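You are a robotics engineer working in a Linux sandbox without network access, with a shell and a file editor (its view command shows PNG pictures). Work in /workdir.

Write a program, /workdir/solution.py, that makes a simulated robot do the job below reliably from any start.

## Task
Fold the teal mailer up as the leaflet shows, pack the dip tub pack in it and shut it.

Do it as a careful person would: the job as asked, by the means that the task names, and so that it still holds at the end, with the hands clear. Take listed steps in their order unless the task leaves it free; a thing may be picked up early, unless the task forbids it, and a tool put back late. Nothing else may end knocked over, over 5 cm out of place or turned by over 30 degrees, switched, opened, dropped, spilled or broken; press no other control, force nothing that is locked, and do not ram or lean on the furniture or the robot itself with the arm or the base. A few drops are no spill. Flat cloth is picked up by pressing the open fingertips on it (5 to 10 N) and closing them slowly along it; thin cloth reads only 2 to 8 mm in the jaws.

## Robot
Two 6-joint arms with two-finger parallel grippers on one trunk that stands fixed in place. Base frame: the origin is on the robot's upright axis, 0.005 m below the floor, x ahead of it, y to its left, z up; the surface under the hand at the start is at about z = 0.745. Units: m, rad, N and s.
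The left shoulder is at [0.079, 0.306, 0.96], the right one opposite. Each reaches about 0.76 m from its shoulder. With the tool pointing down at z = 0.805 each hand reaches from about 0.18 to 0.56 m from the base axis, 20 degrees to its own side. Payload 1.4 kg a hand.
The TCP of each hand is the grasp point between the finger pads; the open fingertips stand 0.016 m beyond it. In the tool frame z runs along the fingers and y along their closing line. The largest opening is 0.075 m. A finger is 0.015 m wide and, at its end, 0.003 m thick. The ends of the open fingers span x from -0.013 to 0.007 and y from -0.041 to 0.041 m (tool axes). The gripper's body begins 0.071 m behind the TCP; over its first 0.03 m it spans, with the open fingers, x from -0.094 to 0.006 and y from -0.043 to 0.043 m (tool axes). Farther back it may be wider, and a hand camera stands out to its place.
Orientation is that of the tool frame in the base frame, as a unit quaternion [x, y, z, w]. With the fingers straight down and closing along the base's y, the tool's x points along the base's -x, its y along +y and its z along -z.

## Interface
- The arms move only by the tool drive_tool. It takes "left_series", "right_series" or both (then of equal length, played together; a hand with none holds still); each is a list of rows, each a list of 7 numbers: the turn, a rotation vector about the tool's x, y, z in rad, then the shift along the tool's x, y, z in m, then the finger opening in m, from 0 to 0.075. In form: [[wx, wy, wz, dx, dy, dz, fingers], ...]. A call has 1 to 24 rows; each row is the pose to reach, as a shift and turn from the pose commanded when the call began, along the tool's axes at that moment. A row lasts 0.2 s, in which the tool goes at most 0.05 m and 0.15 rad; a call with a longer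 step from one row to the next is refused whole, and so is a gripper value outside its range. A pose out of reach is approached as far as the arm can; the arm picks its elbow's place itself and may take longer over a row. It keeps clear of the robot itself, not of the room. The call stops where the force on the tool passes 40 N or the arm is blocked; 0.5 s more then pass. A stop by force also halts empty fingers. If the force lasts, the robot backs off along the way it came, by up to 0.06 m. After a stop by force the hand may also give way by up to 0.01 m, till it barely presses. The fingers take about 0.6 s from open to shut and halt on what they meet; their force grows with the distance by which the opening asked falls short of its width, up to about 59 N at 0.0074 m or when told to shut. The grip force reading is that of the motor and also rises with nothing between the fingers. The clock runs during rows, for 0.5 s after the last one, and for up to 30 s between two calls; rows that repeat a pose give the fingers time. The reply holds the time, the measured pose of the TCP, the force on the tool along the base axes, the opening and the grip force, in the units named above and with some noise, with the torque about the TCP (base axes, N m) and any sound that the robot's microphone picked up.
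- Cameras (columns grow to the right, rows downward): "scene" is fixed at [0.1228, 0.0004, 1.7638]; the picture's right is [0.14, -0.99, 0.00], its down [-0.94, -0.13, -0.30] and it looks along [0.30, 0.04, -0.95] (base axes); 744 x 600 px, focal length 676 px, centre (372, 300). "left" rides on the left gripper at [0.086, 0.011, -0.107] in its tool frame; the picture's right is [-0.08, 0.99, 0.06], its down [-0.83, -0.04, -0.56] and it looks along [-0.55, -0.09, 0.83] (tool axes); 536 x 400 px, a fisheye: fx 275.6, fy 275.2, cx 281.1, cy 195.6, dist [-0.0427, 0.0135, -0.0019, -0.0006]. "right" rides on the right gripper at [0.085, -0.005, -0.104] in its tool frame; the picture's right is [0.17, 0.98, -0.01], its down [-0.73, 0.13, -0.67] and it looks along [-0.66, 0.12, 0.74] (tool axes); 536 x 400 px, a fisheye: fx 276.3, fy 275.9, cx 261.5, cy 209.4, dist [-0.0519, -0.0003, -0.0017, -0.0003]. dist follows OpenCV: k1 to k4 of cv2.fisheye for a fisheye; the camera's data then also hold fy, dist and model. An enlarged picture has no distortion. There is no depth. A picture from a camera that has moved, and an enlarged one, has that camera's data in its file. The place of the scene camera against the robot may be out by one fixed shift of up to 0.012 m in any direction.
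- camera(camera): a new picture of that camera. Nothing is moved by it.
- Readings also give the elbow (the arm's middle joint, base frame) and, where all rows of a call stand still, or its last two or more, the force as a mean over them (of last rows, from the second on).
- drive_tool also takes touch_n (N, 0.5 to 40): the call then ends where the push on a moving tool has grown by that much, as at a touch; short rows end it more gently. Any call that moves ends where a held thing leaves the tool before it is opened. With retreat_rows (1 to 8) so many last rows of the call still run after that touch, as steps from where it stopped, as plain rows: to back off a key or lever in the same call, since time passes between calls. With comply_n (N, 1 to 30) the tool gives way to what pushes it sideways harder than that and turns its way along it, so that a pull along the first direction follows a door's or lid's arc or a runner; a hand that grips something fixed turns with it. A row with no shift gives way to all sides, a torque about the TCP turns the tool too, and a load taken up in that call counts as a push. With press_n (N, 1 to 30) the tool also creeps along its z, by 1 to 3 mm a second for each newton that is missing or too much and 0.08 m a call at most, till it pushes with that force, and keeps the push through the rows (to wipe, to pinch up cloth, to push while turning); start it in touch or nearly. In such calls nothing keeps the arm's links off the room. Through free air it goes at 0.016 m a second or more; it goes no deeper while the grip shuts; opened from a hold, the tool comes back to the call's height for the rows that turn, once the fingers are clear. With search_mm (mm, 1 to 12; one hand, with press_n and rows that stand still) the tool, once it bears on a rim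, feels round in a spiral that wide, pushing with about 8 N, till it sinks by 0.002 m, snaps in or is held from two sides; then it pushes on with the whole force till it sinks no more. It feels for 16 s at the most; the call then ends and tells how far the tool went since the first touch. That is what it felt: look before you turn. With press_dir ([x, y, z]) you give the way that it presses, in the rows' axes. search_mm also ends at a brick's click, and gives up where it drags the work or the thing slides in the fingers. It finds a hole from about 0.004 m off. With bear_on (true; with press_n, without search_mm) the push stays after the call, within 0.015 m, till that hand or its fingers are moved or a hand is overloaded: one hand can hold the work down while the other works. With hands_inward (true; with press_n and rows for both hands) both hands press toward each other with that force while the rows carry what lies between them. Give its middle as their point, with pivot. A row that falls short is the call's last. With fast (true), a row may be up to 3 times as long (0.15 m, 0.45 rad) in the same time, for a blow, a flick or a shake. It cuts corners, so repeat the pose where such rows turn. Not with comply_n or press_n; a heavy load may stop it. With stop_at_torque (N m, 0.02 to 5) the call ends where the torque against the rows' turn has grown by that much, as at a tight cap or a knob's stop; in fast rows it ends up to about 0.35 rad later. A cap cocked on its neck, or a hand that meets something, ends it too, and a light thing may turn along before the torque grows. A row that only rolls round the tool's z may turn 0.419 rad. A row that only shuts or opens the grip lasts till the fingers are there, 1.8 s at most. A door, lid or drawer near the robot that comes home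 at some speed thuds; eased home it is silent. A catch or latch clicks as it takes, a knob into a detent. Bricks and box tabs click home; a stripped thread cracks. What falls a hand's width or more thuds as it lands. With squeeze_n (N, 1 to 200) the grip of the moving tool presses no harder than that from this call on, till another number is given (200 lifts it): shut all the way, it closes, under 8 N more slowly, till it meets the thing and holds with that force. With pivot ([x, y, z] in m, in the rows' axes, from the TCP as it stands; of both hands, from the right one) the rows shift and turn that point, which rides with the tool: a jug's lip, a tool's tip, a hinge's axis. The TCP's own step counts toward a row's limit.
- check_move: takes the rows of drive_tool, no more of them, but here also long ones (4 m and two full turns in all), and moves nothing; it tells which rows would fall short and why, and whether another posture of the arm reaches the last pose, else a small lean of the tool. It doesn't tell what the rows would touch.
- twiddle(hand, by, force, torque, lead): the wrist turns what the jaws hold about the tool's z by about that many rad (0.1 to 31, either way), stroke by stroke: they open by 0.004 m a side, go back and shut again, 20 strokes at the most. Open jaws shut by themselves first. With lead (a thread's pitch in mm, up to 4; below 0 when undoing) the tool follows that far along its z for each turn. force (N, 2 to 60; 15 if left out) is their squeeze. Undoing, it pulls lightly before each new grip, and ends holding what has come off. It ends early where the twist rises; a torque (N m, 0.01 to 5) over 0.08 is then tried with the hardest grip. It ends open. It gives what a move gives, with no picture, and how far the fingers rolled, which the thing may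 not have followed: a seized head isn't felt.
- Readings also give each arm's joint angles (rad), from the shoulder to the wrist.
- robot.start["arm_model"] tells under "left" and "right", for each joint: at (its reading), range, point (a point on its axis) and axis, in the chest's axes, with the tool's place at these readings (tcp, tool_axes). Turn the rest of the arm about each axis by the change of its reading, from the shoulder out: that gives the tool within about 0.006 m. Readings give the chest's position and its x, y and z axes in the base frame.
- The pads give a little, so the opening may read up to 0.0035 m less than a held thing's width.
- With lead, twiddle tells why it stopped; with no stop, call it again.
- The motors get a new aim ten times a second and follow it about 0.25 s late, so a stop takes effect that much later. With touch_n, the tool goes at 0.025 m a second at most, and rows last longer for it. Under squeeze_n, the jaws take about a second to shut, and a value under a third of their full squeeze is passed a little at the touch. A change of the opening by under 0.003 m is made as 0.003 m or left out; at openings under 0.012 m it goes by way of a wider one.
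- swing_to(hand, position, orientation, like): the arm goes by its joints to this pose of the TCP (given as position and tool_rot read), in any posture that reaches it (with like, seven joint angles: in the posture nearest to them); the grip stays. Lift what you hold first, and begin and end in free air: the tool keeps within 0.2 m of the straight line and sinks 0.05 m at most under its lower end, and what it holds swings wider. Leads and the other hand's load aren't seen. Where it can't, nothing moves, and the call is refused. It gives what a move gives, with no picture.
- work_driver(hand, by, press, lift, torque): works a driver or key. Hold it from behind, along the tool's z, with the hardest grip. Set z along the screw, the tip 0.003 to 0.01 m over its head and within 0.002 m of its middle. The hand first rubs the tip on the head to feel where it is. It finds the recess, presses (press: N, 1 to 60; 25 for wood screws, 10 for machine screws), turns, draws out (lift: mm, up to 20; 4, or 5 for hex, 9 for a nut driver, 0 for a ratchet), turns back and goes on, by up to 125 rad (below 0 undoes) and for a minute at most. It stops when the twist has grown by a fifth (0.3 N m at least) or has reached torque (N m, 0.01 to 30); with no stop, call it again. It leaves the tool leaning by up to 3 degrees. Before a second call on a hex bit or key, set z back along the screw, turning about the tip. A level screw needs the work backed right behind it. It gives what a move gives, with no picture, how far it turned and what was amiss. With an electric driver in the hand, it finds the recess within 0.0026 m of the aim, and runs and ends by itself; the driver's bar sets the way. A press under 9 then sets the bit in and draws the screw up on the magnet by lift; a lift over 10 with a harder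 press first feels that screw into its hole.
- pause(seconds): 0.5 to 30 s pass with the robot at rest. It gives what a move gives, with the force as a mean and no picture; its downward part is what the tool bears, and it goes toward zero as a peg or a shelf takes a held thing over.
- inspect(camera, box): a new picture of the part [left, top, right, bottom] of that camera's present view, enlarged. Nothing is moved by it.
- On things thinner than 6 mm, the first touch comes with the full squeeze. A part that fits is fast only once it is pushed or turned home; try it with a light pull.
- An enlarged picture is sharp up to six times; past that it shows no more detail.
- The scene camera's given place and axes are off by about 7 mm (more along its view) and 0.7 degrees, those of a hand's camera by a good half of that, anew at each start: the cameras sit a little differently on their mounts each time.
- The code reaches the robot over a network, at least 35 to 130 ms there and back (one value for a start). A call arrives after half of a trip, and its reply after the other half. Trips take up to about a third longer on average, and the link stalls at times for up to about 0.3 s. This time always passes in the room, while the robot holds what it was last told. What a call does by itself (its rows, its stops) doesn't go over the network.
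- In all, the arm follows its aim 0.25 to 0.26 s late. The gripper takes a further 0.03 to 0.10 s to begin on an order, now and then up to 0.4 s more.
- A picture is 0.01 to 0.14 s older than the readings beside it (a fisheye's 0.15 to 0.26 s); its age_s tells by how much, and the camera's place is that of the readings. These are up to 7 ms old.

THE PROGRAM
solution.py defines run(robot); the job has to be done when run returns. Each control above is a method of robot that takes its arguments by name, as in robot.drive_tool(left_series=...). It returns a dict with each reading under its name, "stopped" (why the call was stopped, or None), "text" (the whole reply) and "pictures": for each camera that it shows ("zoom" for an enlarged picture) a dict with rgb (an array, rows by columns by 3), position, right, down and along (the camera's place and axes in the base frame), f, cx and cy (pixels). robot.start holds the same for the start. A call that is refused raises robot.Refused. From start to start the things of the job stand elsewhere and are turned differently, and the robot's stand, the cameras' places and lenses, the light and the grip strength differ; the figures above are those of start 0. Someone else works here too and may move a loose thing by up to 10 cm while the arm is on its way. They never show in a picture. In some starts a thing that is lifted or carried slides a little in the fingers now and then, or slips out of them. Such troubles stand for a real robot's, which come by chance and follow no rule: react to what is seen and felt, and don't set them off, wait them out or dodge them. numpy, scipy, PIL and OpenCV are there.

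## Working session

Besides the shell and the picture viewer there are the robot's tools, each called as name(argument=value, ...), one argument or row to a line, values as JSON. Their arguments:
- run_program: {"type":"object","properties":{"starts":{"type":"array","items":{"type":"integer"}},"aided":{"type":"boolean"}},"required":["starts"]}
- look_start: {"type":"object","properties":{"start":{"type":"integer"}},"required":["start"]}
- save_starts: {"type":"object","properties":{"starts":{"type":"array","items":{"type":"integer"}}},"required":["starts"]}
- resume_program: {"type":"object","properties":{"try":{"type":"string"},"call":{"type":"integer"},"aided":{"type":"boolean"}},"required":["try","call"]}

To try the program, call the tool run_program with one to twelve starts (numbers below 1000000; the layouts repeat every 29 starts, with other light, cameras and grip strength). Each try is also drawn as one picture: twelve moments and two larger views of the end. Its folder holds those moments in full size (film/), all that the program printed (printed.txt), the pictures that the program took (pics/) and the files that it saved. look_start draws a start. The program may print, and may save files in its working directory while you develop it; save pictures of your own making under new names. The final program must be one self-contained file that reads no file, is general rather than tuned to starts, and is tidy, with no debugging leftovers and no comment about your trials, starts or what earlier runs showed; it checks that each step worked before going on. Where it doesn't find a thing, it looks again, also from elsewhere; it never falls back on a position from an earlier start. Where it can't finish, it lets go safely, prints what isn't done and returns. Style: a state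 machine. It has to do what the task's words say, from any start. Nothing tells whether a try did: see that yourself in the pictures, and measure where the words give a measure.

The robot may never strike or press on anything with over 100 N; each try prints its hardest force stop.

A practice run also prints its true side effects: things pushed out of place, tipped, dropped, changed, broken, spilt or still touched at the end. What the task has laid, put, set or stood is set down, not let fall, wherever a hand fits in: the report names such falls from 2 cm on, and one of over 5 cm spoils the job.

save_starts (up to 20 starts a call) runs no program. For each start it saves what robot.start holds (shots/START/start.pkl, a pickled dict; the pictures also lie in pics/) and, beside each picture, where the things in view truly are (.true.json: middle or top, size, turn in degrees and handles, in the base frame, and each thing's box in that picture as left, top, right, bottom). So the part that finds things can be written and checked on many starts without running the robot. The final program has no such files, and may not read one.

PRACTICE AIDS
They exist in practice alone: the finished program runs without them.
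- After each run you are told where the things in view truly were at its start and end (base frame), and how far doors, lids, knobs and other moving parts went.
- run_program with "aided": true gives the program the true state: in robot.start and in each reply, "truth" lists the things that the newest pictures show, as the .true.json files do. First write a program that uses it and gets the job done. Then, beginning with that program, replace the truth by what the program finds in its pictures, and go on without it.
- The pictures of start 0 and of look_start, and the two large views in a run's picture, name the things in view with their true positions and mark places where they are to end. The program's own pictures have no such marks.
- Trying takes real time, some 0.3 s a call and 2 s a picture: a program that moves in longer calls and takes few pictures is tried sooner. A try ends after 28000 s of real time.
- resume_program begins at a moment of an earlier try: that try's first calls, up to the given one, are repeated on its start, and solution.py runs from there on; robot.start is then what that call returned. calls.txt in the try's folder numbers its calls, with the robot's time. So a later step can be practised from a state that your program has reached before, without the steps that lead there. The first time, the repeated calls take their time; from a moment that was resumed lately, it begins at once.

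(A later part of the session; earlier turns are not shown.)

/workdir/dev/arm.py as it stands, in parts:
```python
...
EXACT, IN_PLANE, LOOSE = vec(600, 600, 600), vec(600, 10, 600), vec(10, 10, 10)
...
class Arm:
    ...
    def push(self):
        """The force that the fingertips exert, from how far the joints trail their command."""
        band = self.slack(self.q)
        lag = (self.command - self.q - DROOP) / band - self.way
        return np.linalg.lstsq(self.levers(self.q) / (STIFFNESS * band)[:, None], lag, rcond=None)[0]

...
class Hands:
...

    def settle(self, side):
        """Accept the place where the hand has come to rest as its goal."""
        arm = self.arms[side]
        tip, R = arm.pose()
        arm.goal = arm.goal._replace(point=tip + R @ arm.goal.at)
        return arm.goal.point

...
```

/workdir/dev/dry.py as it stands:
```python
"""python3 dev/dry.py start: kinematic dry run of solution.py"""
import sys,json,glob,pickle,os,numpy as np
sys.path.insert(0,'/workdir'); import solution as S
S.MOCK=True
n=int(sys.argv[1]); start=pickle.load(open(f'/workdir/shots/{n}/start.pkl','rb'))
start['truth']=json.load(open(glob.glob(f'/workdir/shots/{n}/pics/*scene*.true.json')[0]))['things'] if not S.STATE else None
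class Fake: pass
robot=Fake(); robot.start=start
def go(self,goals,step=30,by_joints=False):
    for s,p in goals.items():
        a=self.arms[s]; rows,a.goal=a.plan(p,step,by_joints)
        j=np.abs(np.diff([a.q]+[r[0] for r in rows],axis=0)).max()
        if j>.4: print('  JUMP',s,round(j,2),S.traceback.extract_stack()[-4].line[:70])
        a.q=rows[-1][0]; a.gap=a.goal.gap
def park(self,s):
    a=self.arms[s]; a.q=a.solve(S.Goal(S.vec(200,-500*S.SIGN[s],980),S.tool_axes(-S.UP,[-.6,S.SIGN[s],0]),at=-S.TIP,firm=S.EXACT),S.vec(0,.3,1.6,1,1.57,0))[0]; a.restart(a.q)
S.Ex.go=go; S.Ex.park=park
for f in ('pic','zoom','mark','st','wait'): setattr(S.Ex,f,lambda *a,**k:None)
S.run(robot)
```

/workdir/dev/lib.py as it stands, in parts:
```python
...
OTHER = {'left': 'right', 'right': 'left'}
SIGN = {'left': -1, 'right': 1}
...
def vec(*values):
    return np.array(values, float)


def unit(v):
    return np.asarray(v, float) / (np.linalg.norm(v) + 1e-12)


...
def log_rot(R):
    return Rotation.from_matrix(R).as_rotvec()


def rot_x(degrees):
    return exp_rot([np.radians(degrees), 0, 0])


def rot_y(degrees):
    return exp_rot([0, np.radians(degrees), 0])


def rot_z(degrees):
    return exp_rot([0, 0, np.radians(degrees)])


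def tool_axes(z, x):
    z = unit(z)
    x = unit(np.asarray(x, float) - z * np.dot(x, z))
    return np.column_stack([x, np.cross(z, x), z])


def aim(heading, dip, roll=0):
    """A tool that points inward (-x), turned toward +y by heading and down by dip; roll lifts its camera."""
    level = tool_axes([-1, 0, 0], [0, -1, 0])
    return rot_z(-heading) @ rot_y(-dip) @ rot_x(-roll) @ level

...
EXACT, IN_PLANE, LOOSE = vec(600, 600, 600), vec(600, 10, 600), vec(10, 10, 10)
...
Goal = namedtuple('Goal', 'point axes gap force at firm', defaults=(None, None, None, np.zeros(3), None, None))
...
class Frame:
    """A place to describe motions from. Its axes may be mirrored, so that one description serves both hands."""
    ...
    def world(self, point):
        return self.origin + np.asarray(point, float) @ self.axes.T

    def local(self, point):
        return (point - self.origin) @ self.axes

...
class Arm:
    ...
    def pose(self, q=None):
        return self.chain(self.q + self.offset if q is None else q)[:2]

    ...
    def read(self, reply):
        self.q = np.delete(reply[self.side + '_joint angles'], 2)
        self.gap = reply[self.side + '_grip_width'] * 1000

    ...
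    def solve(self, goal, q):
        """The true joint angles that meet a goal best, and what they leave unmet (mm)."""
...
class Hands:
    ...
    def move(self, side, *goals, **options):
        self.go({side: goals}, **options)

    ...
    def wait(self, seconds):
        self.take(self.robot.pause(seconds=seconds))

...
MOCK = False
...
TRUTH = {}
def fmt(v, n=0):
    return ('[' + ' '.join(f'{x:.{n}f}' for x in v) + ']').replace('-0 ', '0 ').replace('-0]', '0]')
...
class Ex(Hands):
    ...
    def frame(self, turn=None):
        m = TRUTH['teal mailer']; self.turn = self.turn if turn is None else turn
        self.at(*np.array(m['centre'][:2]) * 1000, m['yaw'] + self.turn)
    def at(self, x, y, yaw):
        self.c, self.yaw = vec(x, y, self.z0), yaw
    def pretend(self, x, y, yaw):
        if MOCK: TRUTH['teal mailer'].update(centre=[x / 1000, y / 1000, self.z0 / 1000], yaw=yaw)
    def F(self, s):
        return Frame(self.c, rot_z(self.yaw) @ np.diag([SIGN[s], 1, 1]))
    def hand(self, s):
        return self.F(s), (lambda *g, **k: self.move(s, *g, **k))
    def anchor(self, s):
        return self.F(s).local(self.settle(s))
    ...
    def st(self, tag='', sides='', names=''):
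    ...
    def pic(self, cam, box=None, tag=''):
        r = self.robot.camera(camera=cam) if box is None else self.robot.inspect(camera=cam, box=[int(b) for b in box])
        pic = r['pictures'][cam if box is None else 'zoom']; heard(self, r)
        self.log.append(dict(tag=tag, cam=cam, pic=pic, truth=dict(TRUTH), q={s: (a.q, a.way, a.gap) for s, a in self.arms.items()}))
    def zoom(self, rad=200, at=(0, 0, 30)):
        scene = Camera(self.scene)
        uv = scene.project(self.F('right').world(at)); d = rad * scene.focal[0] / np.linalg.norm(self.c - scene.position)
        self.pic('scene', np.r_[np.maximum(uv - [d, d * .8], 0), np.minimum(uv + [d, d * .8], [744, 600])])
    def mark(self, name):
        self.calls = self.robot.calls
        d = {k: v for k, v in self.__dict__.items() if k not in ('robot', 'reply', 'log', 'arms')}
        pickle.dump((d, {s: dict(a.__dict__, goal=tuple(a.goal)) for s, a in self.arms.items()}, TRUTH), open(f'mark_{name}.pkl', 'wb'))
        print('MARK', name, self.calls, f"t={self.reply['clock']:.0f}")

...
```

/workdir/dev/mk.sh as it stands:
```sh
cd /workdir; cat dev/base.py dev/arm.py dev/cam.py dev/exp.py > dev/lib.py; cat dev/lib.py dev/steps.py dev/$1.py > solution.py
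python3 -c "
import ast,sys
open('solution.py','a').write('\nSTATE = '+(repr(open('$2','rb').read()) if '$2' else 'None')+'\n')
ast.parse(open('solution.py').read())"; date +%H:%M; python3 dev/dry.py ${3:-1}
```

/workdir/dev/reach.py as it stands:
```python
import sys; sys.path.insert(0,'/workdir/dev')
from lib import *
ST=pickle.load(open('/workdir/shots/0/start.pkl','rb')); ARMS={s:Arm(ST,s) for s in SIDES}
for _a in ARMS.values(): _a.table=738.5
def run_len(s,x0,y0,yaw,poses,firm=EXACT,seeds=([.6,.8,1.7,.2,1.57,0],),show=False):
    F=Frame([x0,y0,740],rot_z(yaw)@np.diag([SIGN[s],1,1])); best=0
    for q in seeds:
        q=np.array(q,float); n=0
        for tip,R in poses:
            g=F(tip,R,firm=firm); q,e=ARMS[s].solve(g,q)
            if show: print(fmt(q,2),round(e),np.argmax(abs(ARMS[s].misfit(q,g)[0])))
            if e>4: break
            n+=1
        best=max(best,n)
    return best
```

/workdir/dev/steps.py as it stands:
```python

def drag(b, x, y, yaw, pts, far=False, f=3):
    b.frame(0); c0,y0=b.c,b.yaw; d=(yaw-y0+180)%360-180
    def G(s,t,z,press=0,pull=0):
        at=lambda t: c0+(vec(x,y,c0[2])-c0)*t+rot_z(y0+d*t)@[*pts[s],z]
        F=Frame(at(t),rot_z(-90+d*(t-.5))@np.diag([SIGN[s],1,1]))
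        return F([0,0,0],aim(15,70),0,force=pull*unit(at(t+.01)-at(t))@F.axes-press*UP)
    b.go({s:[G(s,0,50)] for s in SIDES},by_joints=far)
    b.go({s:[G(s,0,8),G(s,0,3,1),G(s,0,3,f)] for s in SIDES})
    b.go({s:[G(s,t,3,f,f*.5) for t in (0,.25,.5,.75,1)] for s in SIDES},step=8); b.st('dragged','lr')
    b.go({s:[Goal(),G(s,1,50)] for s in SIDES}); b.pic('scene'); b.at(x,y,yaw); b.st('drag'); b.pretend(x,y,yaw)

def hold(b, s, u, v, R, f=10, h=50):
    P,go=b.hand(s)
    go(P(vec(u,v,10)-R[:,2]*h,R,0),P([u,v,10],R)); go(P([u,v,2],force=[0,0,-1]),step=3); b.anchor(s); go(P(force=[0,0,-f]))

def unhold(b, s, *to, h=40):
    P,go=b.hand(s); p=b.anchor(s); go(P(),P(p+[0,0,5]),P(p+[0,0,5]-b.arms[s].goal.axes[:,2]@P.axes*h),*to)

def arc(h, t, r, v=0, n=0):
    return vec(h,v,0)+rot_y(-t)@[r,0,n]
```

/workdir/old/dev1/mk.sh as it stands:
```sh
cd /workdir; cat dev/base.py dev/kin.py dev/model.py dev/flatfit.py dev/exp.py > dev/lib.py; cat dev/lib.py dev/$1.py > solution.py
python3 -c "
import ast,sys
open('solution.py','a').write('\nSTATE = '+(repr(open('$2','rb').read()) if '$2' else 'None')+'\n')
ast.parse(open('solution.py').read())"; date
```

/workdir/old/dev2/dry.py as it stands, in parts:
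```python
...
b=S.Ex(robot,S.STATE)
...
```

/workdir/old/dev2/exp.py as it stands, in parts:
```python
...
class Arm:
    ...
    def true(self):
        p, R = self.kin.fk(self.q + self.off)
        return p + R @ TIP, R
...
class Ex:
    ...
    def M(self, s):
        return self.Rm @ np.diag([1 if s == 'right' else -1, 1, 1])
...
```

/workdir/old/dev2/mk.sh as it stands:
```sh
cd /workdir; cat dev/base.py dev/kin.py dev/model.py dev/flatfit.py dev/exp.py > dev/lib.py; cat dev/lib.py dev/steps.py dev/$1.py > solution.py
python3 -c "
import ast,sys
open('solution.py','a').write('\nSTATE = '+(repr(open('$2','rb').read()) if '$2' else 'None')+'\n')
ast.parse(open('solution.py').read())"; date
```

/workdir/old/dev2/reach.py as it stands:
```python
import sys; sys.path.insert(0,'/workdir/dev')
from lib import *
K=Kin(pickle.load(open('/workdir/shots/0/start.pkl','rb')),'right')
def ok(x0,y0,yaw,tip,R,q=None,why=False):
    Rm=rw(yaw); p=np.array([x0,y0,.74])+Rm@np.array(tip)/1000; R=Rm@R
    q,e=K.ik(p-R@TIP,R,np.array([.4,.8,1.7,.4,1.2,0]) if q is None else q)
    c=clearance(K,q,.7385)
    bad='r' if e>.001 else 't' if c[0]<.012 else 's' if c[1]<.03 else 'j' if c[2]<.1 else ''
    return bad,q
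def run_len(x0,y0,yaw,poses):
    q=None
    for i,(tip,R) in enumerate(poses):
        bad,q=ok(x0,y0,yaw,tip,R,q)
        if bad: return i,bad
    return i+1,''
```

```bash
cd /workdir && cat > dev/t7.py <<'E'
from reach import *
import itertools
a,w,H=98,55,58; end=a+2*H+5; far=3*w+2*H-9
def blank(xf,y0,yaw,tau,rho):
    R=rot_z(yaw)@rot_x(-tau)@rot_y(-rho)
    p=vec(xf-far,y0,740)+rot_z(yaw)@[-60,far,0]
    return p-R@[-60,far,0],R
def un(s,o,R,tip,T,seed):
    g=Frame(o,R@np.diag([SIGN[s],1,1]))(tip,T,firm=EXACT)
    return min(ARMS[s].solve(g,vec(*q,seed))[1] for q in ([.5,.6,1.7,0,1.5],[0,.5,2,-.5,.8]))
for yaw,tau,rho in itertools.product((-90,-105,-120),(25,35,45),(10,25)):
    out=''
    for xf in (570,630,690):
        for y0 in (50,150):
            o,R=blank(xf,y0,yaw,tau,rho)
            out+=''.join('R' if un('right',o,R,[end-25,0,8],rot_y(-8)@aim(l,0),.5)<4 else '.' for l in (-20,0,20))
            out+=''.join('f' if un('right',o,R,[end-25,0,8],rot_y(-8)@aim(l,0,180),-1.5)<4 else '.' for l in (0,25))
            out+=''.join('L' if un('left',o,R,[0,-w+20,0],aim(90-l,0,180),-1.5)<4 else '.' for l in (10,30))+' '
        out+='| '
    print(yaw,tau,rho,out)
E
cd dev; time python3 t7.py
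```

```text
-90 25 10 .RR..LL .RR.fL. | .RR..LL .RR.fL. | ..R..LL .RR.fLL | 
-90 25 25 .RR..LL .RR.f.. | ..R..LL .RR.fL. | ..R..LL ..R..L. | 
-90 35 10 ..R..L. .RR.f.. | ..R..LL .RR.f.. | ..R..LL .RR.fLL | 
-90 35 25 ..R..L. .RR.f.. | ..R..LL ..R.... | .....LL .....LL | 
-90 45 10 ..R..L. .RR.f.. | ..R..LL .RR.fL. | ..R..LL ..R.fLL | 
-90 45 25 .....L. ..R.f.. | .....LL .....L. | .....LL .....LL | 
-105 25 10 .RR..L. RRRf... | .RR..LL RRRff.. | .RR.fLL RRRffLL | 
-105 25 25 .RR..L. RRRf... | .RR..L. RRRff.. | .RR.fLL .RR.fLL | 
-105 35 10 .RR..L. .RRf... | .RR..LL .RRff.. | .RR.fLL .RRffLL | 
-105 35 25 .RR..L. .RRf... | .RR.fLL .RR.f.. | ..R..LL .RR.fLL | 
-105 45 10 .RR..L. .RRf... | .RR.fLL .RRff.. | .RR.fLL .RRffLL | 
-105 45 25 ..R..L. .RR.f.. | ..R..LL .RR.fL. | ..R..LL ..R.fLL | 
-120 25 10 R....L. ....... | RR...LL RRRff.. | RRRf.LL RRRffLL | 
-120 25 25 R....L. R...... | RR...LL RR..... | RRRf.LL RRRffLL | 
-120 35 10 .R..... .R..... | .R...LL .RR.... | .RRf.LL .RRffLL | 
-120 35 25 .R..... RR..... | .RR..LL RRRf... | .RR.fLL RRRffLL | 
-120 45 10 .R...L. ....... | .RR..LL .RR...L | .RRf.LL .RRffLL | 
-120 45 25 .RR..L. RRR.... | .RR.fLL RRRffLL | .RR.fLL RRRffLL | 
real	0m5.409s
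user	0m5.492s
sys	0m0.064s
```

```bash
cd /workdir
cat >> dev/steps.py <<'E'

def true_frame(b):
    c=lambda n: np.array(TRUTH[n]['centre'])*1000
    o=c('teal mailer'); v=unit(o-c('front wall')); u=unit(c('right front ear')-c('left front ear'))
    R=tool_axes(np.cross(u,v),u); return Frame(o,R)

def mirrored(F,s): return Frame(F.origin,F.axes@np.diag([SIGN[s],1,1]))

def lift_strip(b, s, a, w, H, h=26):
    end=a+2*H+5.4; P,go=b.hand(s)
    go(P([end+15,0,50],aim(0,86),0,firm=EXACT),P([end+6,0,5]))
    go(P([end+5,0,-2.5],force=[0,0,-1]),P([end-3,0,-2.5],force=[-1.5,0,-1]),step=3)
    b.anchor(s); go(P(force=[-3,0,-.5])); p=b.anchor(s); b.st('push',s)
    A=lambda z,f: P(p+[-z*z/150,0,z],force=[-f,0,0])
    go(*[A(z,3) for z in np.linspace(0,h,6)[1:]],step=3); b.wait(4); b.st('up',s)
    go(*[A(z,2.5) for z in np.linspace(h,5,5)[1:]],A(5,0),P(p+[10,0,5]),step=3); b.st('rel',s,'Ri Rt Ro')
    return p

def pinch_strip(b, s, a, w, H, p, lam=10):
    P,go=b.hand(s); g=16; R=lambda t: rot_y(-t)@aim(lam,0); low=vec(0,g/2*np.sign(-R(30)[2,1]),0); r0=p[0]-2-a
    go(P(p+[8,0,25],R(33),g,at=low),P(p+[5,0,6],R(33),at=low))
    go(P(p+[4,0,1],R(33),at=low,force=[0,0,-1]),P(p+[-14,0,1],R(33),at=low,force=[-1.5,0,-1]),step=3); b.st('scoop',s,'Ri Rt Ro')
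    go(P(p+[-22,0,4],R(29),at=low,force=[-1,0,0]),P(p+[-28,0,12],R(24),at=low,force=[-.5,0,0]),step=4); b.st('in',s)
    go(*[P(p+[-29,0,14],gap=0)]*4); b.st('pinch',s)
    P=b.F('right'); return P.local(b.arms[s].pose()[0]), P.axes.T@b.arms[s].pose()[1]
E
cat > dev/e13.py <<'E'
def main(b, a, w, H):
    end=a+2*H+5.4; far=3*w+2*H-9
    b.go({'left':[b.F('left')([60,0,70],aim(20,62),0)],'right':[b.F('right')([end+15,0,70],aim(0,86),0)]},by_joints=True)
    hold(b,'left',30,0,aim(20,62),8)
    p=lift_strip(b,'right',a,w,H); tip,R=pinch_strip(b,'right',a,w,H,p)
    unhold(b,'left',b.F('left')([300,0,200])); b.mark('pinch')
    def blank(c,yaw,tau,rho):
        R=rot_z(yaw)@rot_x(-tau)@rot_y(-rho); return Frame(c+rot_z(yaw)@[-60,far,0]-R@[-60,far,0],R)
    G=lambda *x: blank(*x)(tip-[-3,0,10],rot_y(16)@R,firm=EXACT)
    c1=vec(b.c[0],50,b.c[2])
    b.move('right',G(b.c,b.yaw,8,14),G(c1,-105,35,12),step=12); b.pic('scene'); b.st('tilted','r')
    T=blank(c1,-105,35,12) if MOCK else true_frame(b); M=blank(c1,-105,35,12)
    print('off',fmt(M.local(T.world([0,-w-H,0]))+[0,w+H,0]),fmt(np.degrees(log_rot(M.axes.T@T.axes))))
    P=mirrored(T,'left'); go=lambda *g,**k: b.move('left',*g,**k); RL=aim(80,0,180); z=RL[:,2]
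    deep=vec(15,-w-H+82,0)
    go(P(deep-z*130+[200,0,40],RL,50),by_joints=True); go(P(deep-z*110,RL,50,firm=EXACT)); b.pic('left')
    go(P(deep),step=12); b.st('forked','l'); go(P(gap=0),P(),P(),P()); b.st('both','l')
    arm=b.arms['right']; b.move('right',Goal(gap=30),Goal(),Goal(arm.goal.point-arm.goal.axes[:,2]*70)); b.st('handed','l'); b.mark('handed')
    b.at(b.c[0]+10,130,-110); P=b.F('left')
    def Q(t,f=0,psi=None,gap=None,at=None,up=0):
        return P([0,w,0]+rot_x(-t)@(deep-[0,w,0])+[0,0,up],rot_x(-(psi or t))@RL,gap,force=[0,0,-f],at=at,firm=EXACT)
    go(Q(38,up=100),step=12); b.st('moved','l')
    go(Q(40,2,up=40),Q(45,4),step=8); b.st('45','l')
    go(*[Q(t,4) for t in (60,75,90,100)],step=8); b.st('100','l'); b.mark('t100'); b.zoom(250)
    low=lambda g: vec(0,g/2*np.sign(-RL[2,1]),0)
    go(Q(100,2,at=low(0)),*[Q(100,1.5,gap=g,at=low(g)) for g in range(5,76,5)],step=8); b.st('open','l')
    go(*[Q(t,2,100,at=low(75)) for t in (110,120)],step=8); b.st('120','l')
    go(*[Q(t,2,100,at=low(75)) for t in (130,142)],step=8); b.st('140','l'); b.zoom(250); b.wait(8)
    go(*[Q(t,1,min(t,100),at=low(75)) for t in (130,115,100,85,75)],step=8); b.st('rest','l'); b.mark('back')
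E
sh dev/mk.sh e13
```

```text
08:00
off [0 0 0] [0 0 0]
  dev l [41 -10 -21] [-0.3 -0.2 2.0 1.4 0.9 -1.9] main: go(P(deep-z*130+[200,0,40],RL,50),by_joints=True); go(P(deep
ERR Trouble('the left hand cannot reach [256.  99. 962.] [ 1.34 -0.41  2.54  0.29  2.32 -0.64] 91') main go(P(deep-z*130+[200,0,40],RL,50),by_joints=True); go(P(deep-z*110,RL,50,firm=EXACT)); b.p
```

```bash
cd /workdir && python3 - <<'E'
s=open('dev/t7.py').read()
s=s[:s.index('for yaw,tau')]+'''
def L(o,R,l,u):
    T=aim(90-l,0,180); d=vec(u,-w-H+82,0)
    return all(un('left',o,R,d-T[:,2]*k,T,-1.5)<4 for k in (0,100))
for yaw,tau,rho in itertools.product((-105,-120,-135),(25,40,55),(10,25)):
    out=''
    for xf in (570,620,690):
        for y0 in (-30,40,110):
            o,R=blank(xf,y0,yaw,tau,rho)
            out+=''.join('R' if un('right',o,R,[end-25,0,8],rot_y(-8)@aim(l,0),.5)<4 else '.' for l in (-15,10))
            out+=''.join('L' if L(o,R,l,0) else '.' for l in (0,20))+' '
        out+='| '
    print(yaw,tau,rho,out)
'''
open('dev/t7.py','w').write(s)
E
cd dev; time python3 t7.py; python3 - <<'E'
import json,glob
for n in range(29):
    T={t['name']:t for t in json.load(open(glob.glob(f'/workdir/shots/{n}/pics/*scene*.true.json')[0]))['things']}
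    m=T['teal mailer']; p=T.get('dip tub pack')
    print(n,m['centre'][:2],m['yaw'],p and p['centre'][:2],end=' | ' if n%3!=2 else '\n')
E
```

```text
-105 25 10 .RLL RRL. RR.. | .RLL RRL. RR.. | .RLL .RLL RR.. | 
-105 25 25 .RLL RRL. RR.. | .RLL .RL. RR.. | .RLL .RLL .R.. | 
-105 40 10 .RL. .RL. .R.. | .RL. .RL. .R.. | .RLL .RL. .R.. | 
-105 40 25 ..L. .RL. .R.. | ..L. .RL. .R.. | ..LL ..L. .R.. | 
-105 55 10 ..LL .RLL .RL. | ..LL .RLL .RLL | ...L .RLL .RLL | 
-105 55 25 ..LL ..L. ..L. | ...L ..LL ..L. | ...L ..LL ..LL | 
-120 25 10 ..L. R... R... | RRL. RR.. R... | RRLL RR.. RR.. | 
-120 25 25 R.L. R... R... | RRL. R... R... | RRLL RR.L RR.. | 
-120 40 10 .RL. R... R... | .RL. .R.. RR.. | .RLL .RL. RR.. | 
-120 40 25 .RL. .R.. RR.. | .RL. .R.. RR.. | .RLL .RL. RR.. | 
-120 55 10 .RLL .RLL .RL. | .RLL .RLL .RLL | .RLL .RLL .RLL | 
-120 55 25 ..LL .RLL .RL. | ..LL .RLL .RLL | ...L ..LL .RLL | 
-135 25 10 .... .... .... | .... .... .... | R.LL R..L .... | 
-135 25 25 R... .... .... | R... .... R... | R.LL R..L R..L | 
-135 40 10 .... .... .... | ..L. .... .... | .RLL ...L ...L | 
-135 40 25 .... R... .... | .RL. R... R... | .RLL RRLL RR.L | 
-135 55 10 .RLL ..LL ...L | .RLL ..LL ..LL | .RLL .RLL ..LL | 
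-135 55 25 ..LL .RLL ..L. | .RLL .RLL .RLL | .R.L .RLL .RLL | 
0 [0.331, 0.26] -92.0 [0.43, 0.019] | 1 [0.304, 0.076] -93.0 [0.604, -0.197] | 2 [0.432, 0.155] -77.0 [0.464, -0.153]
3 [0.477, 0.074] -62.0 [0.674, -0.263] | 4 [0.312, 0.12] -111.0 [0.367, -0.157] | 5 [0.4, 0.217] -83.0 [0.483, -0.127]
6 [0.303, 0.027] -128.0 [0.323, -0.253] | 7 [0.432, 0.291] -91.0 [0.461, -0.124] | 8 [0.461, 0.311] -121.0 [0.664, -0.042]
9 [0.472, 0.154] -110.0 [0.412, -0.168] | 10 [0.326, 0.118] -134.0 [0.486, -0.241] | 11 [0.269, 0.107] -89.0 [0.363, -0.185]
12 [0.465, 0.18] -93.0 [0.579, -0.075] | 13 [0.278, 0.224] -87.0 [0.384, -0.18] | 14 [0.411, 0.212] -101.0 [0.48, -0.09]
15 [0.414, 0.236] -84.0 [0.466, -0.148] | 16 [0.349, 0.105] -85.0 [0.306, -0.215] | 17 [0.347, 0.068] -120.0 [0.461, -0.249]
18 [0.307, 0.122] -98.0 [0.388, -0.218] | 19 [0.268, 0.188] -94.0 [0.369, -0.08] | 20 [0.47, 0.197] -97.0 [0.666, -0.025]
21 [0.449, 0.167] -114.0 [0.448, -0.139] | 22 [0.342, 0.318] -140.0 [0.33, 0.029] | 23 [0.355, 0.074] -90.0 [0.336, -0.248]
24 [0.44, 0.063] -103.0 [0.388, -0.281] | 25 [0.336, 0.212] -98.0 [0.371, -0.057] | 26 [0.378, 0.218] -92.0 [0.52, -0.086]
27 [0.402, 0.172] -79.0 [0.427, -0.145] | 28 [0.45, 0.156] -103.0 [0.528, -0.228] | 
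real	0m6.464s
user	0m6.578s
sys	0m0.044s
```

```bash
cd /workdir && cat old/dev2/ortho.py; ls view
```

```text
import sys,json,glob; sys.path.insert(0,'dev')
from lib import *
tiles=[]
for n in range(29):
    s=pickle.load(open(f'shots/{n}/start.pkl','rb')); cam=Cam(s['pictures']['scene'])
    r=0.0045
    xs=np.arange(0.95,0.05,-r); ys=np.arange(0.62,-0.58,-r)
    G=np.stack(np.meshgrid(xs,ys,indexing='ij')+(np.full((len(xs),len(ys)),0.74),),-1) if isinstance(np.meshgrid(xs,ys),tuple) else None
    uv=cam.project(G).astype(np.float32)
    im=cv2.remap(cv2.GaussianBlur(cam.rgb,(0,0),0.8),uv[...,0],uv[...,1],cv2.INTER_LINEAR)
    px=lambda x,y:(int((0.62-y)/r),int((0.95-x)/r))
    cv2.drawMarker(im,px(0.38,0),(255,255,0),0,10)
    for y in (-.3,.3): cv2.circle(im,px(.06,y),int(.5/r),(255,128,0),1)
    cv2.putText(im,str(n),(3,16),0,0.55,(255,255,0),2)
    tiles.append(im)
tiles.append(tiles[0]*0)
cv2.imwrite('view/a.jpg',np.vstack([np.hstack(tiles[i:i+6]) for i in range(0,30,6)])[...,::-1])
a.jpg
all0.jpg
all1.jpg
all2.jpg
cal.pkl
```

```bash
cd /workdir && python3 - <<'E'
s=open('dev/e13.py').read()
s=s.replace("c1=vec(b.c[0],50,b.c[2])","c1=vec(b.c[0]+15,30,b.c[2])").replace("-105,35,12","-112,55,10").replace("G(b.c,b.yaw,8,14),","G(b.c,b.yaw,8,14),G((b.c+c1)/2,-102,30,12),")
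s=s.replace("""    go(Q(38,up=100),step=12); b.st('moved','l')
    go(Q(40,2,up=40),Q(45,4),step=8); b.st('45','l')
    go(*[Q(t,4) for t in (60,75,90,100)]""","""    go(Q(55,up=50),step=12); b.st('moved','l')
    go(Q(55,1,up=35),Q(57,1,up=20),step=12); b.st('half','l'); go(Q(60,2,up=8),Q(62,4),step=8); b.st('62','l')
    go(*[Q(t,4) for t in (75,90,100)]""").replace("+[0,0,up]","+[0,far-w,0]+rot_x(-up)@[0,w-far,0]").replace("b.at(b.c[0]+10,130,-110)","b.at(b.c[0]+15,110,-112)")
open('dev/e13.py','w').write(s)
E
sh dev/mk.sh e13
```

```text
08:01
off [0 0 0] [0 0 0]
ERR Trouble('the right hand cannot reach [ 378. -254.  986.] [-0.41  0.6   1.73  1.52  0.37  0.25] 49') main arm=b.arms['right']; b.move('right',Goal(gap=30),Goal(),Goal(arm.goal.point-arm.goal.axes[
```

```bash
cd /workdir && python3 - <<'E'
s=open('dev/e13.py').read()
s=s.replace("Goal(gap=30),Goal(),Goal(arm.goal.point-arm.goal.axes[:,2]*70))","Goal(gap=50),Goal(),Goal(arm.goal.point-arm.goal.axes[:,2]*70,arm.goal.axes))").replace("c1=vec(b.c[0]+15,30,","c1=vec(b.c[0]+15,55,")
open('dev/e13.py','w').write(s)
E
sh dev/mk.sh e13
```

```text
08:01
off [0 0 0] [0 0 0]
dry ok
```

run_program(
  starts=[1],
  aided=true,
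)

```text
start 1: the program ran to its end; ended at 92 s after 63 calls; force stops 0; side effects: tub mailer front is still touched; picture: runs/041_start1/film.png
truly, at the start (base frame, m): teal mailer middle [0.304, 0.076, 0.737], turned -93.0 degrees; dip tub pack middle [0.604, -0.197, 0.756], turned 151.0 degrees; teal mailer inside top [0.308, 0.076, 0.738], turned -93.0 degrees; teal mailer left outer wall middle [0.311, 0.199, 0.737], turned to -0.0 degrees (shut 90.0, open 0.0); teal mailer left front ear middle [0.234, 0.195, 0.737], turned to -0.0 degrees (shut 90.0, open 0.0); teal mailer left wall top middle [0.313, 0.229, 0.737], turned to 0.0 degrees (shut 90.0, open 0.0); teal mailer left back ear middle [0.387, 0.187, 0.737], turned to 0.0 degrees (shut 90.0, open 0.0); teal mailer left inner wall middle [0.314, 0.259, 0.737], turned to 0.0 degrees (shut 90.0, open 0.0); teal mailer front wall middle [0.227, 0.08, 0.737], turned to -0.0 degrees (shut 90.0, open 0.0); teal mailer back wall middle [0.382, 0.072, 0.737], turned to -0.0 degrees (shut 90.0, open 0.0); teal mailer left lid wing middle [0.465, 0.171, 0.737], turned to 0.0 degrees (shut 90.0, open 0.0); teal mailer lid middle [0.459, 0.068, 0.737], turned to -0.0 degrees (shut 90.0, open 0.0); teal mailer right outer wall middle [0.298, -0.047, 0.737], turned to -0.0 degrees (shut 90.0, open 0.0); teal mailer right front ear middle [0.221, -0.035, 0.737], turned to -0.0 degrees (shut 90.0, open 0.0); teal mailer right back ear middle [0.375, -0.043, 0.737], turned to 0.0 degrees (shut 90.0, open 0.0); teal mailer right wall top middle [0.296, -0.077, 0.737], turned to 0.0 degrees (shut 90.0, open 0.0)
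truly, at the end (base frame, m): teal mailer middle [0.383, 0.087, 0.789], turned -112.0 degrees; dip tub pack middle [0.604, -0.197, 0.756], turned 151.0 degrees; teal mailer inside top [0.385, 0.086, 0.785], turned -112.0 degrees; teal mailer front wall middle [0.381, 0.088, 0.867], turned to 1.6 degrees (shut 90.0, open 0.0); teal mailer back wall middle [0.41, 0.076, 0.737], turned to 86.9 degrees (shut 90.0, open 0.0); teal mailer left front ear middle [0.424, 0.195, 0.866], turned to 0.0 degrees (shut 90.0, open 0.0); teal mailer left outer wall middle [0.429, 0.201, 0.789], turned to -0.0 degrees (shut 90.0, open 0.0); teal mailer right front ear middle [0.338, -0.019, 0.866], turned to 0.0 degrees (shut 90.0, open 0.0); teal mailer left back ear middle [0.452, 0.184, 0.737], turned to 0.0 degrees (shut 90.0, open 0.0); teal mailer left wall top middle [0.44, 0.23, 0.789], turned to 0.4 degrees (shut 90.0, open 0.0); teal mailer right outer wall middle [0.337, -0.027, 0.789], turned to 0.1 degrees (shut 90.0, open 0.0); teal mailer lid middle [0.481, 0.048, 0.737], turned to 0.7 degrees (shut 90.0, open 0.0); teal mailer right back ear middle [0.366, -0.03, 0.737], turned to 0.0 degrees (shut 90.0, open 0.0); teal mailer left lid wing middle [0.52, 0.144, 0.737], turned to 0.8 degrees (shut 90.0, open 0.0); teal mailer left inner wall middle [0.451, 0.257, 0.789], turned to 0.2 degrees (shut 90.0, open 0.0); teal mailer right wall top middle [0.326, -0.056, 0.789], turned to 0.4 degrees (shut 90.0, open 0.0)
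truly, parts that move: teal mailer left outer wall turns from 90 (shut) to 0 (open) degrees: -0 at the start, -0 to 0.8 on the way, -0 at the end; teal mailer left front ear turns from 90 (shut) to 0 (open) degrees: -0 at the start, -0 to -0 on the way, 0 at the end; teal mailer left wall top turns from 90 (shut) to 0 (open) degrees: 0 at the start, 0 to 0.4 on the way, 0.4 at the end; teal mailer left back ear turns from 90 (shut) to 0 (open) degrees: 0 at the start, -0.6 to 0.3 on the way, 0 at the end; teal mailer left inner wall turns from 90 (shut) to 0 (open) degrees: 0 at the start, 0 to 0.2 on the way, 0.2 at the end; teal mailer front wall turns from 90 (shut) to 0 (open) degrees: -0 at the start, -3.3 to 3.3 on the way, 1.6 at the end; teal mailer back wall turns from 90 (shut) to 0 (open) degrees: -0 at the start, -0 to 134.5 on the way, 86.9 at the end; teal mailer left lid wing turns from 90 (shut) to 0 (open) degrees: 0 at the start, 0 to 0.8 on the way, 0.8 at the end
push r[209 -1 -2] e[0 0 0] F[-3 0 0] m[0 0 0]-93 
up r[205 -1 24] e[0 0 0] F[-3 0 0] m[0 0 0]-93 Ri=6 Ro=7 Rt=7 
rel r[221 -1 2] e[2 0 -1] F[0 0 1] m[0 0 0]-93 Ri=1 Ro=1 Rt=1 
scoop r[196 -2 0] e[1 -1 1] F[-4 0 -3] g16.9 m[0 0 0]-93 Ri=2 Ro=4 Rt=2 
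in r[185 -2 7] e[3 -1 -3] F[-4 0 0] g17.0 m[-1 1 0]-93 Ro=6 
pinch r[180 0 16] e[0 1 4] F[-2 0 -1] g2.1 m[-1 1 0]-92 Ri=11 Ro=4 Rt=10 
MARK pinch 30 t=41
tilted r[238 97 230] e[1 0 -4] F[-2 2 0] g2.1 m[57 115 204]-99/55 Ri=2 Ro=1 Rt=2 
off [3 1 -16] [1 -5 1]
forked l[-38 101 224] e[0 -3 3] F[-1 2 -2] g50.9 m[58 117 206]-100/56 B=2 
both l[-39 103 224] e[-1 -1 4] F[0 1 -1] g2.1 m[58 114 203]-100/55 F=-3 Ri=-0 Ro=5 
handed l[-39 103 224] e[-1 -1 3] F[0 1 -1] g2.1 m[59 115 202]-100/55 lid=2 Ro=1 
MARK handed 44 t=62
moved l[13 83 216] e[-2 2 1] F[0 0 0] g2.1 m[2 98 194]-113/55 
half l[14 29 139] e[-1 6 8] F[0 0 -3] g2.2 m[-1 46 117]-112/54 B=22 lid=13 
62 l[14 17 67] e[-1 1 2] F[0 0 -5] g2.2 m[-1 32 45]-112/61 B=60 lid=1 
100 l[13 76 79] e[-2 12 6] F[0 -1 -5] g2.2 m[1 76 51]-112/96 B=96 
MARK t100 52 t=72
  >> 2.44 times; it has an f, cx and cy of its own 
open l[15 66 74] e[0 2 1] F[0 0 -2] g75.0 m[0 96 47]-112/119 B=117 F=3 
120 l[15 87 61] e[0 -1 -3] F[0 0 1] g75.0 m[0 104 43]-112/129 B=125 lid=4 
140 l[15 108 43] e[0 -2 -3] F[0 0 0] g75.0 m[1 110 38]-112/140 B=134 
  >> 2.44 times; it has an f, cx and cy of its own 
rest l[17 26 69] e[2 -6 -3] F[0 0 0] g75.0 m[-3 68 52]-112/88 B=87 lid=1 
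MARK back 63 t=92
```

View /workdir/runs/041_start1/film.png

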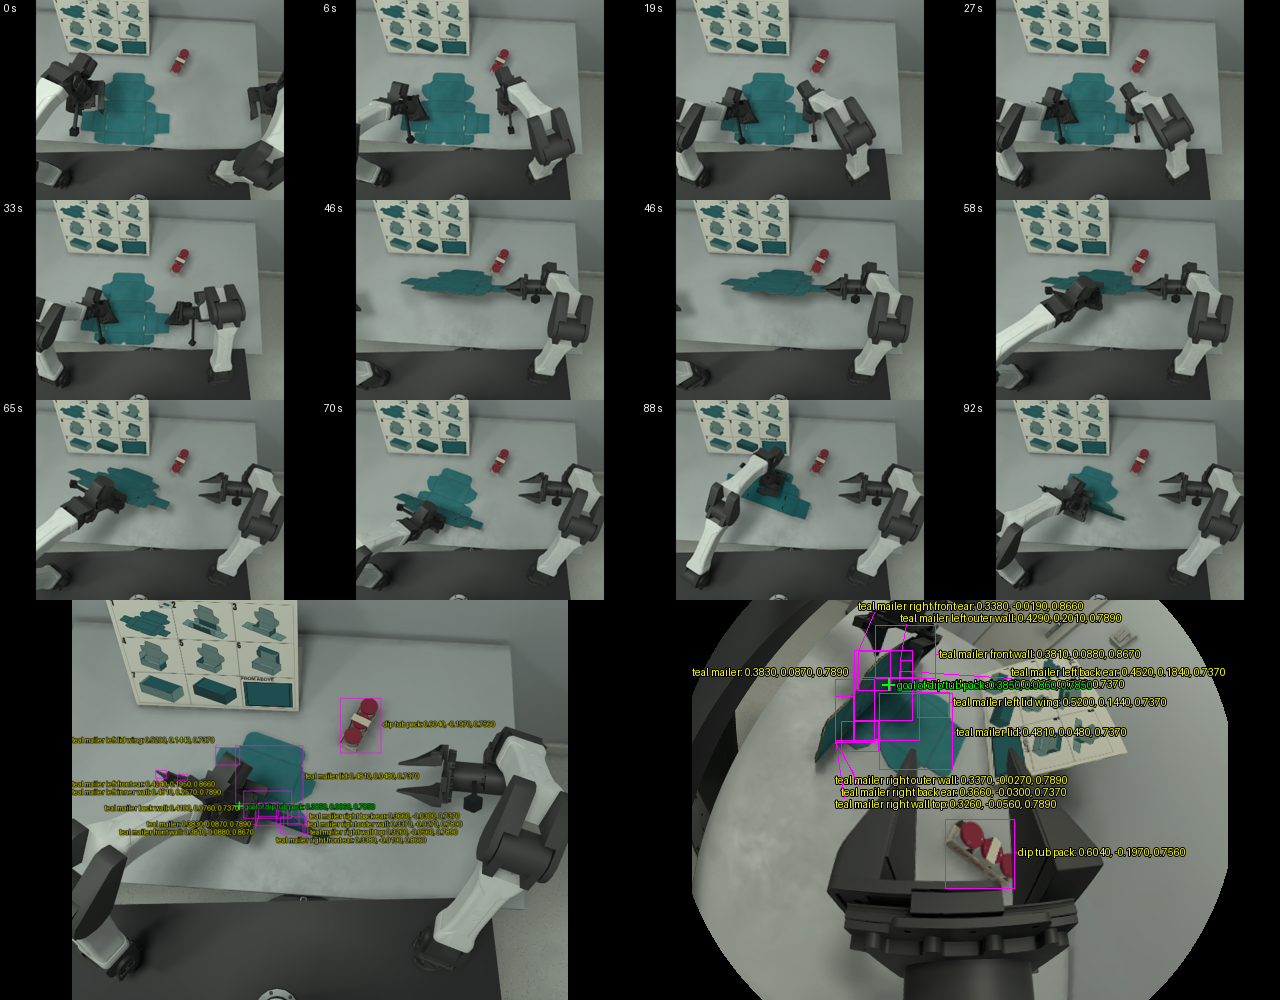

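```bash
cd /workdir
cat >> dev/steps.py <<'E'

BALL=vec(0,0,-5)
def ear(b,s,a,w,H,k,wait=8):
    """k=+1 back, -1 front"""
    P,go=b.hand(s)
    heads={1:([0,60,140],[-5,0,45]),-1:([0,90,140],[50,25,15])}[k]
    def E(t,z=24,n=7.5,r=34):
        d=rot_z(-k*t); return P(vec(a-3,k*w+3*(k>0),z)+d@[r,k*n,0],aim(np.interp(t,*heads),45),0,at=BALL)
    nm=s[0].upper()+('be' if k>0 else 'fe')
    go(E(-15,H+25,r=70),E(-15,r=70),E(-15)); b.st('pre',s)
    go(*[E(t) for t in (0,30,60,90)],step=8); b.st('90',s,nm)
    go(*[E(t) for t in (115,135,155)],step=8); b.st('150',s,nm); b.wait(wait)
    go(*[E(t) for t in (125,100,70)],E(60,H+25,r=70),step=15); b.st('rest','',nm)
E
cat > dev/e14.py <<'E'
def main(b, a, w, H):
    P,go=b.hand('left'); RL=aim(80,0,180); T=true_frame(b)
    o=T.world([0,w,0]); b.at(*(o-rot_z(b.yaw)@[0,w,0])[:2],b.yaw); P,go=b.hand('left')
    def Q(psi,th,f=0,gap=None,up=0):
        return b.F('left')(vec(40,w,up)+rot_x(-th)@[0,-2*w,0]+rot_x(-psi)@[0,-15,0],rot_x(-psi)@RL,gap,force=[0,0,-f],firm=EXACT)
    go(Q(87,87,gap=60)); go(Q(87,87,gap=0),P(),P(),P()); b.st('regrip','l')
    go(Q(75,75,up=20)); b.at(400,0,-90); go(Q(60,60,up=20),Q(55,55),step=15); b.st('placed','l')
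    go(Q(58,40,1),Q(65,22,2),Q(75,5,2),Q(80,0,3),step=8); b.st('down','l')
    go(Q(95,0,3),Q(110,0,3),step=8); b.st('110','l'); b.wait(5)
    go(Q(90,0,3)); b.frame(); b.pic('scene'); b.st('front','l'); b.pretend(400,0,-90); b.frame(); b.mark('front')
    P,go=b.hand('right'); go(P([a+100,0,130],aim(0,50),0),by_joints=True)
    ear(b,'right',a,w,H,1); ear(b,'right',a,w,H,-1); b.zoom(); b.mark('rears')
E
sh dev/mk.sh e14 runs/041_start1/mark_back.pkl
```

```text
08:07
dry ok
```

resume_program(
  try="041_start1",
  call=63,
  aided=true,
)

```text
start 1: the program ran to its end; ended at 156 s after 37 calls; force stops 0; side effects: tub mailer front is still touched; picture: runs/042_start1/film.png
truly, at the start (base frame, m): teal mailer middle [0.304, 0.076, 0.737], turned -93.0 degrees; dip tub pack middle [0.604, -0.197, 0.756], turned 151.0 degrees; teal mailer inside top [0.308, 0.076, 0.738], turned -93.0 degrees; teal mailer left outer wall middle [0.311, 0.199, 0.737], turned to -0.0 degrees (shut 90.0, open 0.0); teal mailer left front ear middle [0.234, 0.195, 0.737], turned to -0.0 degrees (shut 90.0, open 0.0); teal mailer left wall top middle [0.313, 0.229, 0.737], turned to 0.0 degrees (shut 90.0, open 0.0); teal mailer left back ear middle [0.387, 0.187, 0.737], turned to 0.0 degrees (shut 90.0, open 0.0); teal mailer left inner wall middle [0.314, 0.259, 0.737], turned to 0.0 degrees (shut 90.0, open 0.0); teal mailer front wall middle [0.227, 0.08, 0.737], turned to -0.0 degrees (shut 90.0, open 0.0); teal mailer back wall middle [0.382, 0.072, 0.737], turned to -0.0 degrees (shut 90.0, open 0.0); teal mailer left lid wing middle [0.465, 0.171, 0.737], turned to 0.0 degrees (shut 90.0, open 0.0); teal mailer lid middle [0.459, 0.068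, 0.737], turned to -0.0 degrees (shut 90.0, open 0.0); teal mailer right outer wall middle [0.298, -0.047, 0.737], turned to -0.0 degrees (shut 90.0, open 0.0); teal mailer right front ear middle [0.221, -0.035, 0.737], turned to -0.0 degrees (shut 90.0, open 0.0); teal mailer right back ear middle [0.375, -0.043, 0.737], turned to 0.0 degrees (shut 90.0, open 0.0); teal mailer right wall top middle [0.296, -0.077, 0.737], turned to 0.0 degrees (shut 90.0, open 0.0)
truly, at the end (base frame, m): teal mailer middle [0.407, 0.007, 0.737], turned -89.0 degrees; dip tub pack middle [0.604, -0.197, 0.756], turned 151.0 degrees; teal mailer inside top [0.411, 0.007, 0.738], turned -89.0 degrees; teal mailer front wall middle [0.355, 0.005, 0.764], turned to 88.1 degrees (shut 90.0, open 0.0); teal mailer left front ear middle [0.353, 0.12, 0.763], turned to 0.0 degrees (shut 90.0, open 0.0); teal mailer right front ear middle [0.38, -0.086, 0.763], turned to 90.2 degrees (shut 90.0, open 0.0); teal mailer right back ear middle [0.455, -0.092, 0.77], turned to 70.8 degrees (shut 90.0, open 0.0); teal mailer right wall top middle [0.41, -0.147, 0.738], turned to 0.4 degrees (shut 90.0, open 0.0); teal mailer right outer wall middle [0.41, -0.117, 0.737], turned to 0.7 degrees (shut 90.0, open 0.0); teal mailer right inner wall middle [0.411, -0.177, 0.738], turned to -0.4 degrees (shut 90.0, open 0.0); teal mailer left outer wall middle [0.404, 0.13, 0.737], turned to 0.5 degrees (shut 90.0, open 0.0); teal mailer right lid wing middle [0.513, -0.095, 0.827], turned to 0.0 degrees (shut 90.0, open 0.0); teal mailer back wall middle [0.472, 0.008, 0.76], turned to 59.5 degrees (shut 90.0, open 0.0); teal mailer left wall top middle [0.404, 0.16, 0.738], turned to 0.4 degrees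 (shut 90.0, open 0.0); teal mailer left back ear middle [0.469, 0.123, 0.759], turned to 0.0 degrees (shut 90.0, open 0.0); teal mailer left inner wall middle [0.403, 0.19, 0.738], turned to 0.2 degrees (shut 90.0, open 0.0)
truly, parts that move: teal mailer left outer wall turns from 90 (shut) to 0 (open) degrees: -0 at the start, -0 to 0.8 on the way, 0.5 at the end; teal mailer left front ear turns from 90 (shut) to 0 (open) degrees: -0 at the start, -0 to -0 on the way, 0 at the end; teal mailer left wall top turns from 90 (shut) to 0 (open) degrees: 0 at the start, 0 to 0.4 on the way, 0.4 at the end; teal mailer left back ear turns from 90 (shut) to 0 (open) degrees: 0 at the start, -0.6 to 0.3 on the way, 0 at the end; teal mailer left inner wall turns from 90 (shut) to 0 (open) degrees: 0 at the start, 0 to 0.2 on the way, 0.2 at the end; teal mailer front wall turns from 90 (shut) to 0 (open) degrees: -0 at the start, -3.3 to 106.6 on the way, 88.1 at the end; teal mailer back wall turns from 90 (shut) to 0 (open) degrees: -0 at the start, -0 to 134.5 on the way, 59.5 at the end; teal mailer left lid wing turns from 90 (shut) to 0 (open) degrees: 0 at the start, 0 to 0.8 on the way, 0.8 at the end
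regrip l[39 43 118] e[-1 -2 0] F[0 0 0] g2.1 m[-3 53 51]-112/82 B=82 
placed l[39 -17 99] e[-1 0 2] F[0 0 0] g2.1 m[-2 22 42]-91/54 B=69 F=1 
down l[38 -49 17] e[-2 5 3] F[0 -1 -4] g2.1 m[-2 6 0]-90 F=77 
110 l[38 -39 18] e[-2 7 4] F[0 0 0] g2.1 m[0 9 0]-90 F=106 
front l[35 -52 19] e[1 0 4] F[0 0 -4] g2.1 m[0 0 0]-90 F=90 
MARK front 79 t=112
pre r[123 70 21] e[-1 0 -3] F[0 0 1] m[0 0 0]-90 Rbe=3 
90 r[102 14 20] e[2 -6 -4] F[-1 1 0] m[0 0 0]-90 Rbe=84 
150 r[67 23 17] e[1 -10 -7] F[0 1 1] m[-1 3 0]-89 B=62 Rbe=121 
rest m[-1 4 0]-89 B=59 Rbe=71 
pre r[123 -68 21] e[-1 -1 -3] F[2 -1 3] m[-1 4 0]-89 
90 r[105 -17 20] e[5 0 -4] F[-2 0 0] m[-1 6 0]-89 Rfe=75 
150 r[69 -24 23] e[4 6 -1] F[-1 -1 0] m[-1 6 0]-89 Rfe=152 
rest m[-1 6 0]-89 Rfe=90 
  >> 3.06 times; it has an f, cx and cy of its own 
MARK rears 100 t=156
```

```bash
cd /workdir
python3 - <<'E'
s=open('dev/arm.py').read()
s=s.replace('''    def settle(self, side):''','''    def insist(self, side, limit, times=2):
        """Push on toward the goal with up to limit newtons."""
        arm = self.arms[side]
        for _ in range(times):
            force = arm.push()
            self.move(side, Goal(force=force * min(1, limit / np.linalg.norm(force))))

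    def settle(self, side):''')
open('dev/arm.py','w').write(s)
s=open('dev/dry.py').read().replace("'wait')","'wait','insist')"); open('dev/dry.py','w').write(s)
s=open('dev/steps.py').read()
s=s[:s.index('def ear(')]+'''def ear(b,s,a,w,H,k,wait=8):
    """k=+1 back, -1 front"""
    P,go=b.hand(s)
    heads={1:([0,60,140],[-5,0,45]),-1:([0,90,140],[50,25,15])}[k]
    def E(t,z=30,f=0,r=None):
        d=rot_z(-k*t); r=r or np.interp(t,[30,150],[28,38])
        return P(vec(a-3,k*w,z)+d@[r,k*6.5,0],aim(np.interp(t,*heads),45),0,at=BALL,force=d@[.5*f,-k*f,0])
    nm=s[0].upper()+('be' if k>0 else 'fe'); t0=-40 if k>0 else -15
    go(E(t0/2,H+25,r=70),E(t0/2,r=70),E(t0,r=34)); b.st('pre',s)
    go(*[E(t,f=1) for t in (0,30,60,90)],step=8); b.st('90',s,nm)
    go(*[E(t,f=1.5) for t in (115,135,150)],step=8); b.st('150',s,nm); b.insist(s,3); b.st('ins',s,nm); b.wait(wait)
    go(*[E(t) for t in (125,100,70)],E(60,H+25,r=70),step=15); b.st('rest','',nm)

def side(b,s,a,w,H,lam=25):
    P,go=b.hand(s); o=OTHER[s]; end=a+2*H+5.4; keep=b.arms[o].goal; S=s[0].upper(); nm=f'{S}o {S}t {S}i'
    go(P([end+30,-20,60],aim(15,35),0),P([end+15,-20,6]))
    b.move(o,keep._replace(point=keep.point+[0,0,35],force=vec(0,0,0)),step=10); b.st('lifted')
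    go(P([end-14,-20,5]),step=8); b.move(o,keep,step=10); b.st('under',s,nm)
    U=lambda t,r,el: P(arc(a,t,r,np.interp(t,[10,70],[-20,0]),-4),aim(15,el))
    go(U(12,2*H-10,35),U(30,2*H-12,35),U(50,2*H-14,35),U(70,H+36,42),step=8); b.st('70',s,nm)
    def W(phi,g,el,f=0,r=30):
        R=rot_x(lam)@aim(0,el); d=rot_y(-phi)
        return P(vec(a-3*min(1,phi/90),0,H)+d@[3,0,r],R,g,at=vec(0,g/2*np.sign(-R[0,1]),0),force=d@[-f,0,0],firm=IN_PLANE)
    go(W(-20,15,50),W(0,30,55,1),step=8); b.st('0',s,nm)
    go(W(30,40,60,2),W(60,40,65,2),step=6); b.st('60',s,nm)
    go(W(90,40,68,2.5),step=6); b.st('90',s,nm); b.zoom(120,(SIGN[s]*a,0,40))
    go(W(112,36,75,2.5),W(135,29,80,2.5),step=4); b.st('135',s,nm); b.pic(s)
    go(W(155,20,85),W(170,14,88),step=4); b.st('170',s,nm)
    go(P(vec(a-3.3,0,H-30),gap=0),P(),P(),P()); b.st('shut',s,nm); print(b.reply['text'][-200:] if not MOCK else '')
    go(P(gap=30),P(),P(),P(vec(a-3.3,0,H+30))); b.st('open',s,nm); b.zoom(120,(SIGN[s]*a,0,40))
'''
open('dev/steps.py','w').write(s)
s=open('dev/e14.py').read()
s=s.replace("RL=aim(80,0,180)","RL=aim(70,0,180)").replace("vec(40,w,up)","vec(60,w,up)").replace("b.zoom(); b.mark('rears')","b.frame(); b.mark('rears'); side(b,'right',a,w,H); b.mark('rside')")
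open('dev/e14.py','w').write(s)
E
sh dev/mk.sh e14 runs/041_start1/mark_back.pkl
```

```text
08:13

dry ok
```

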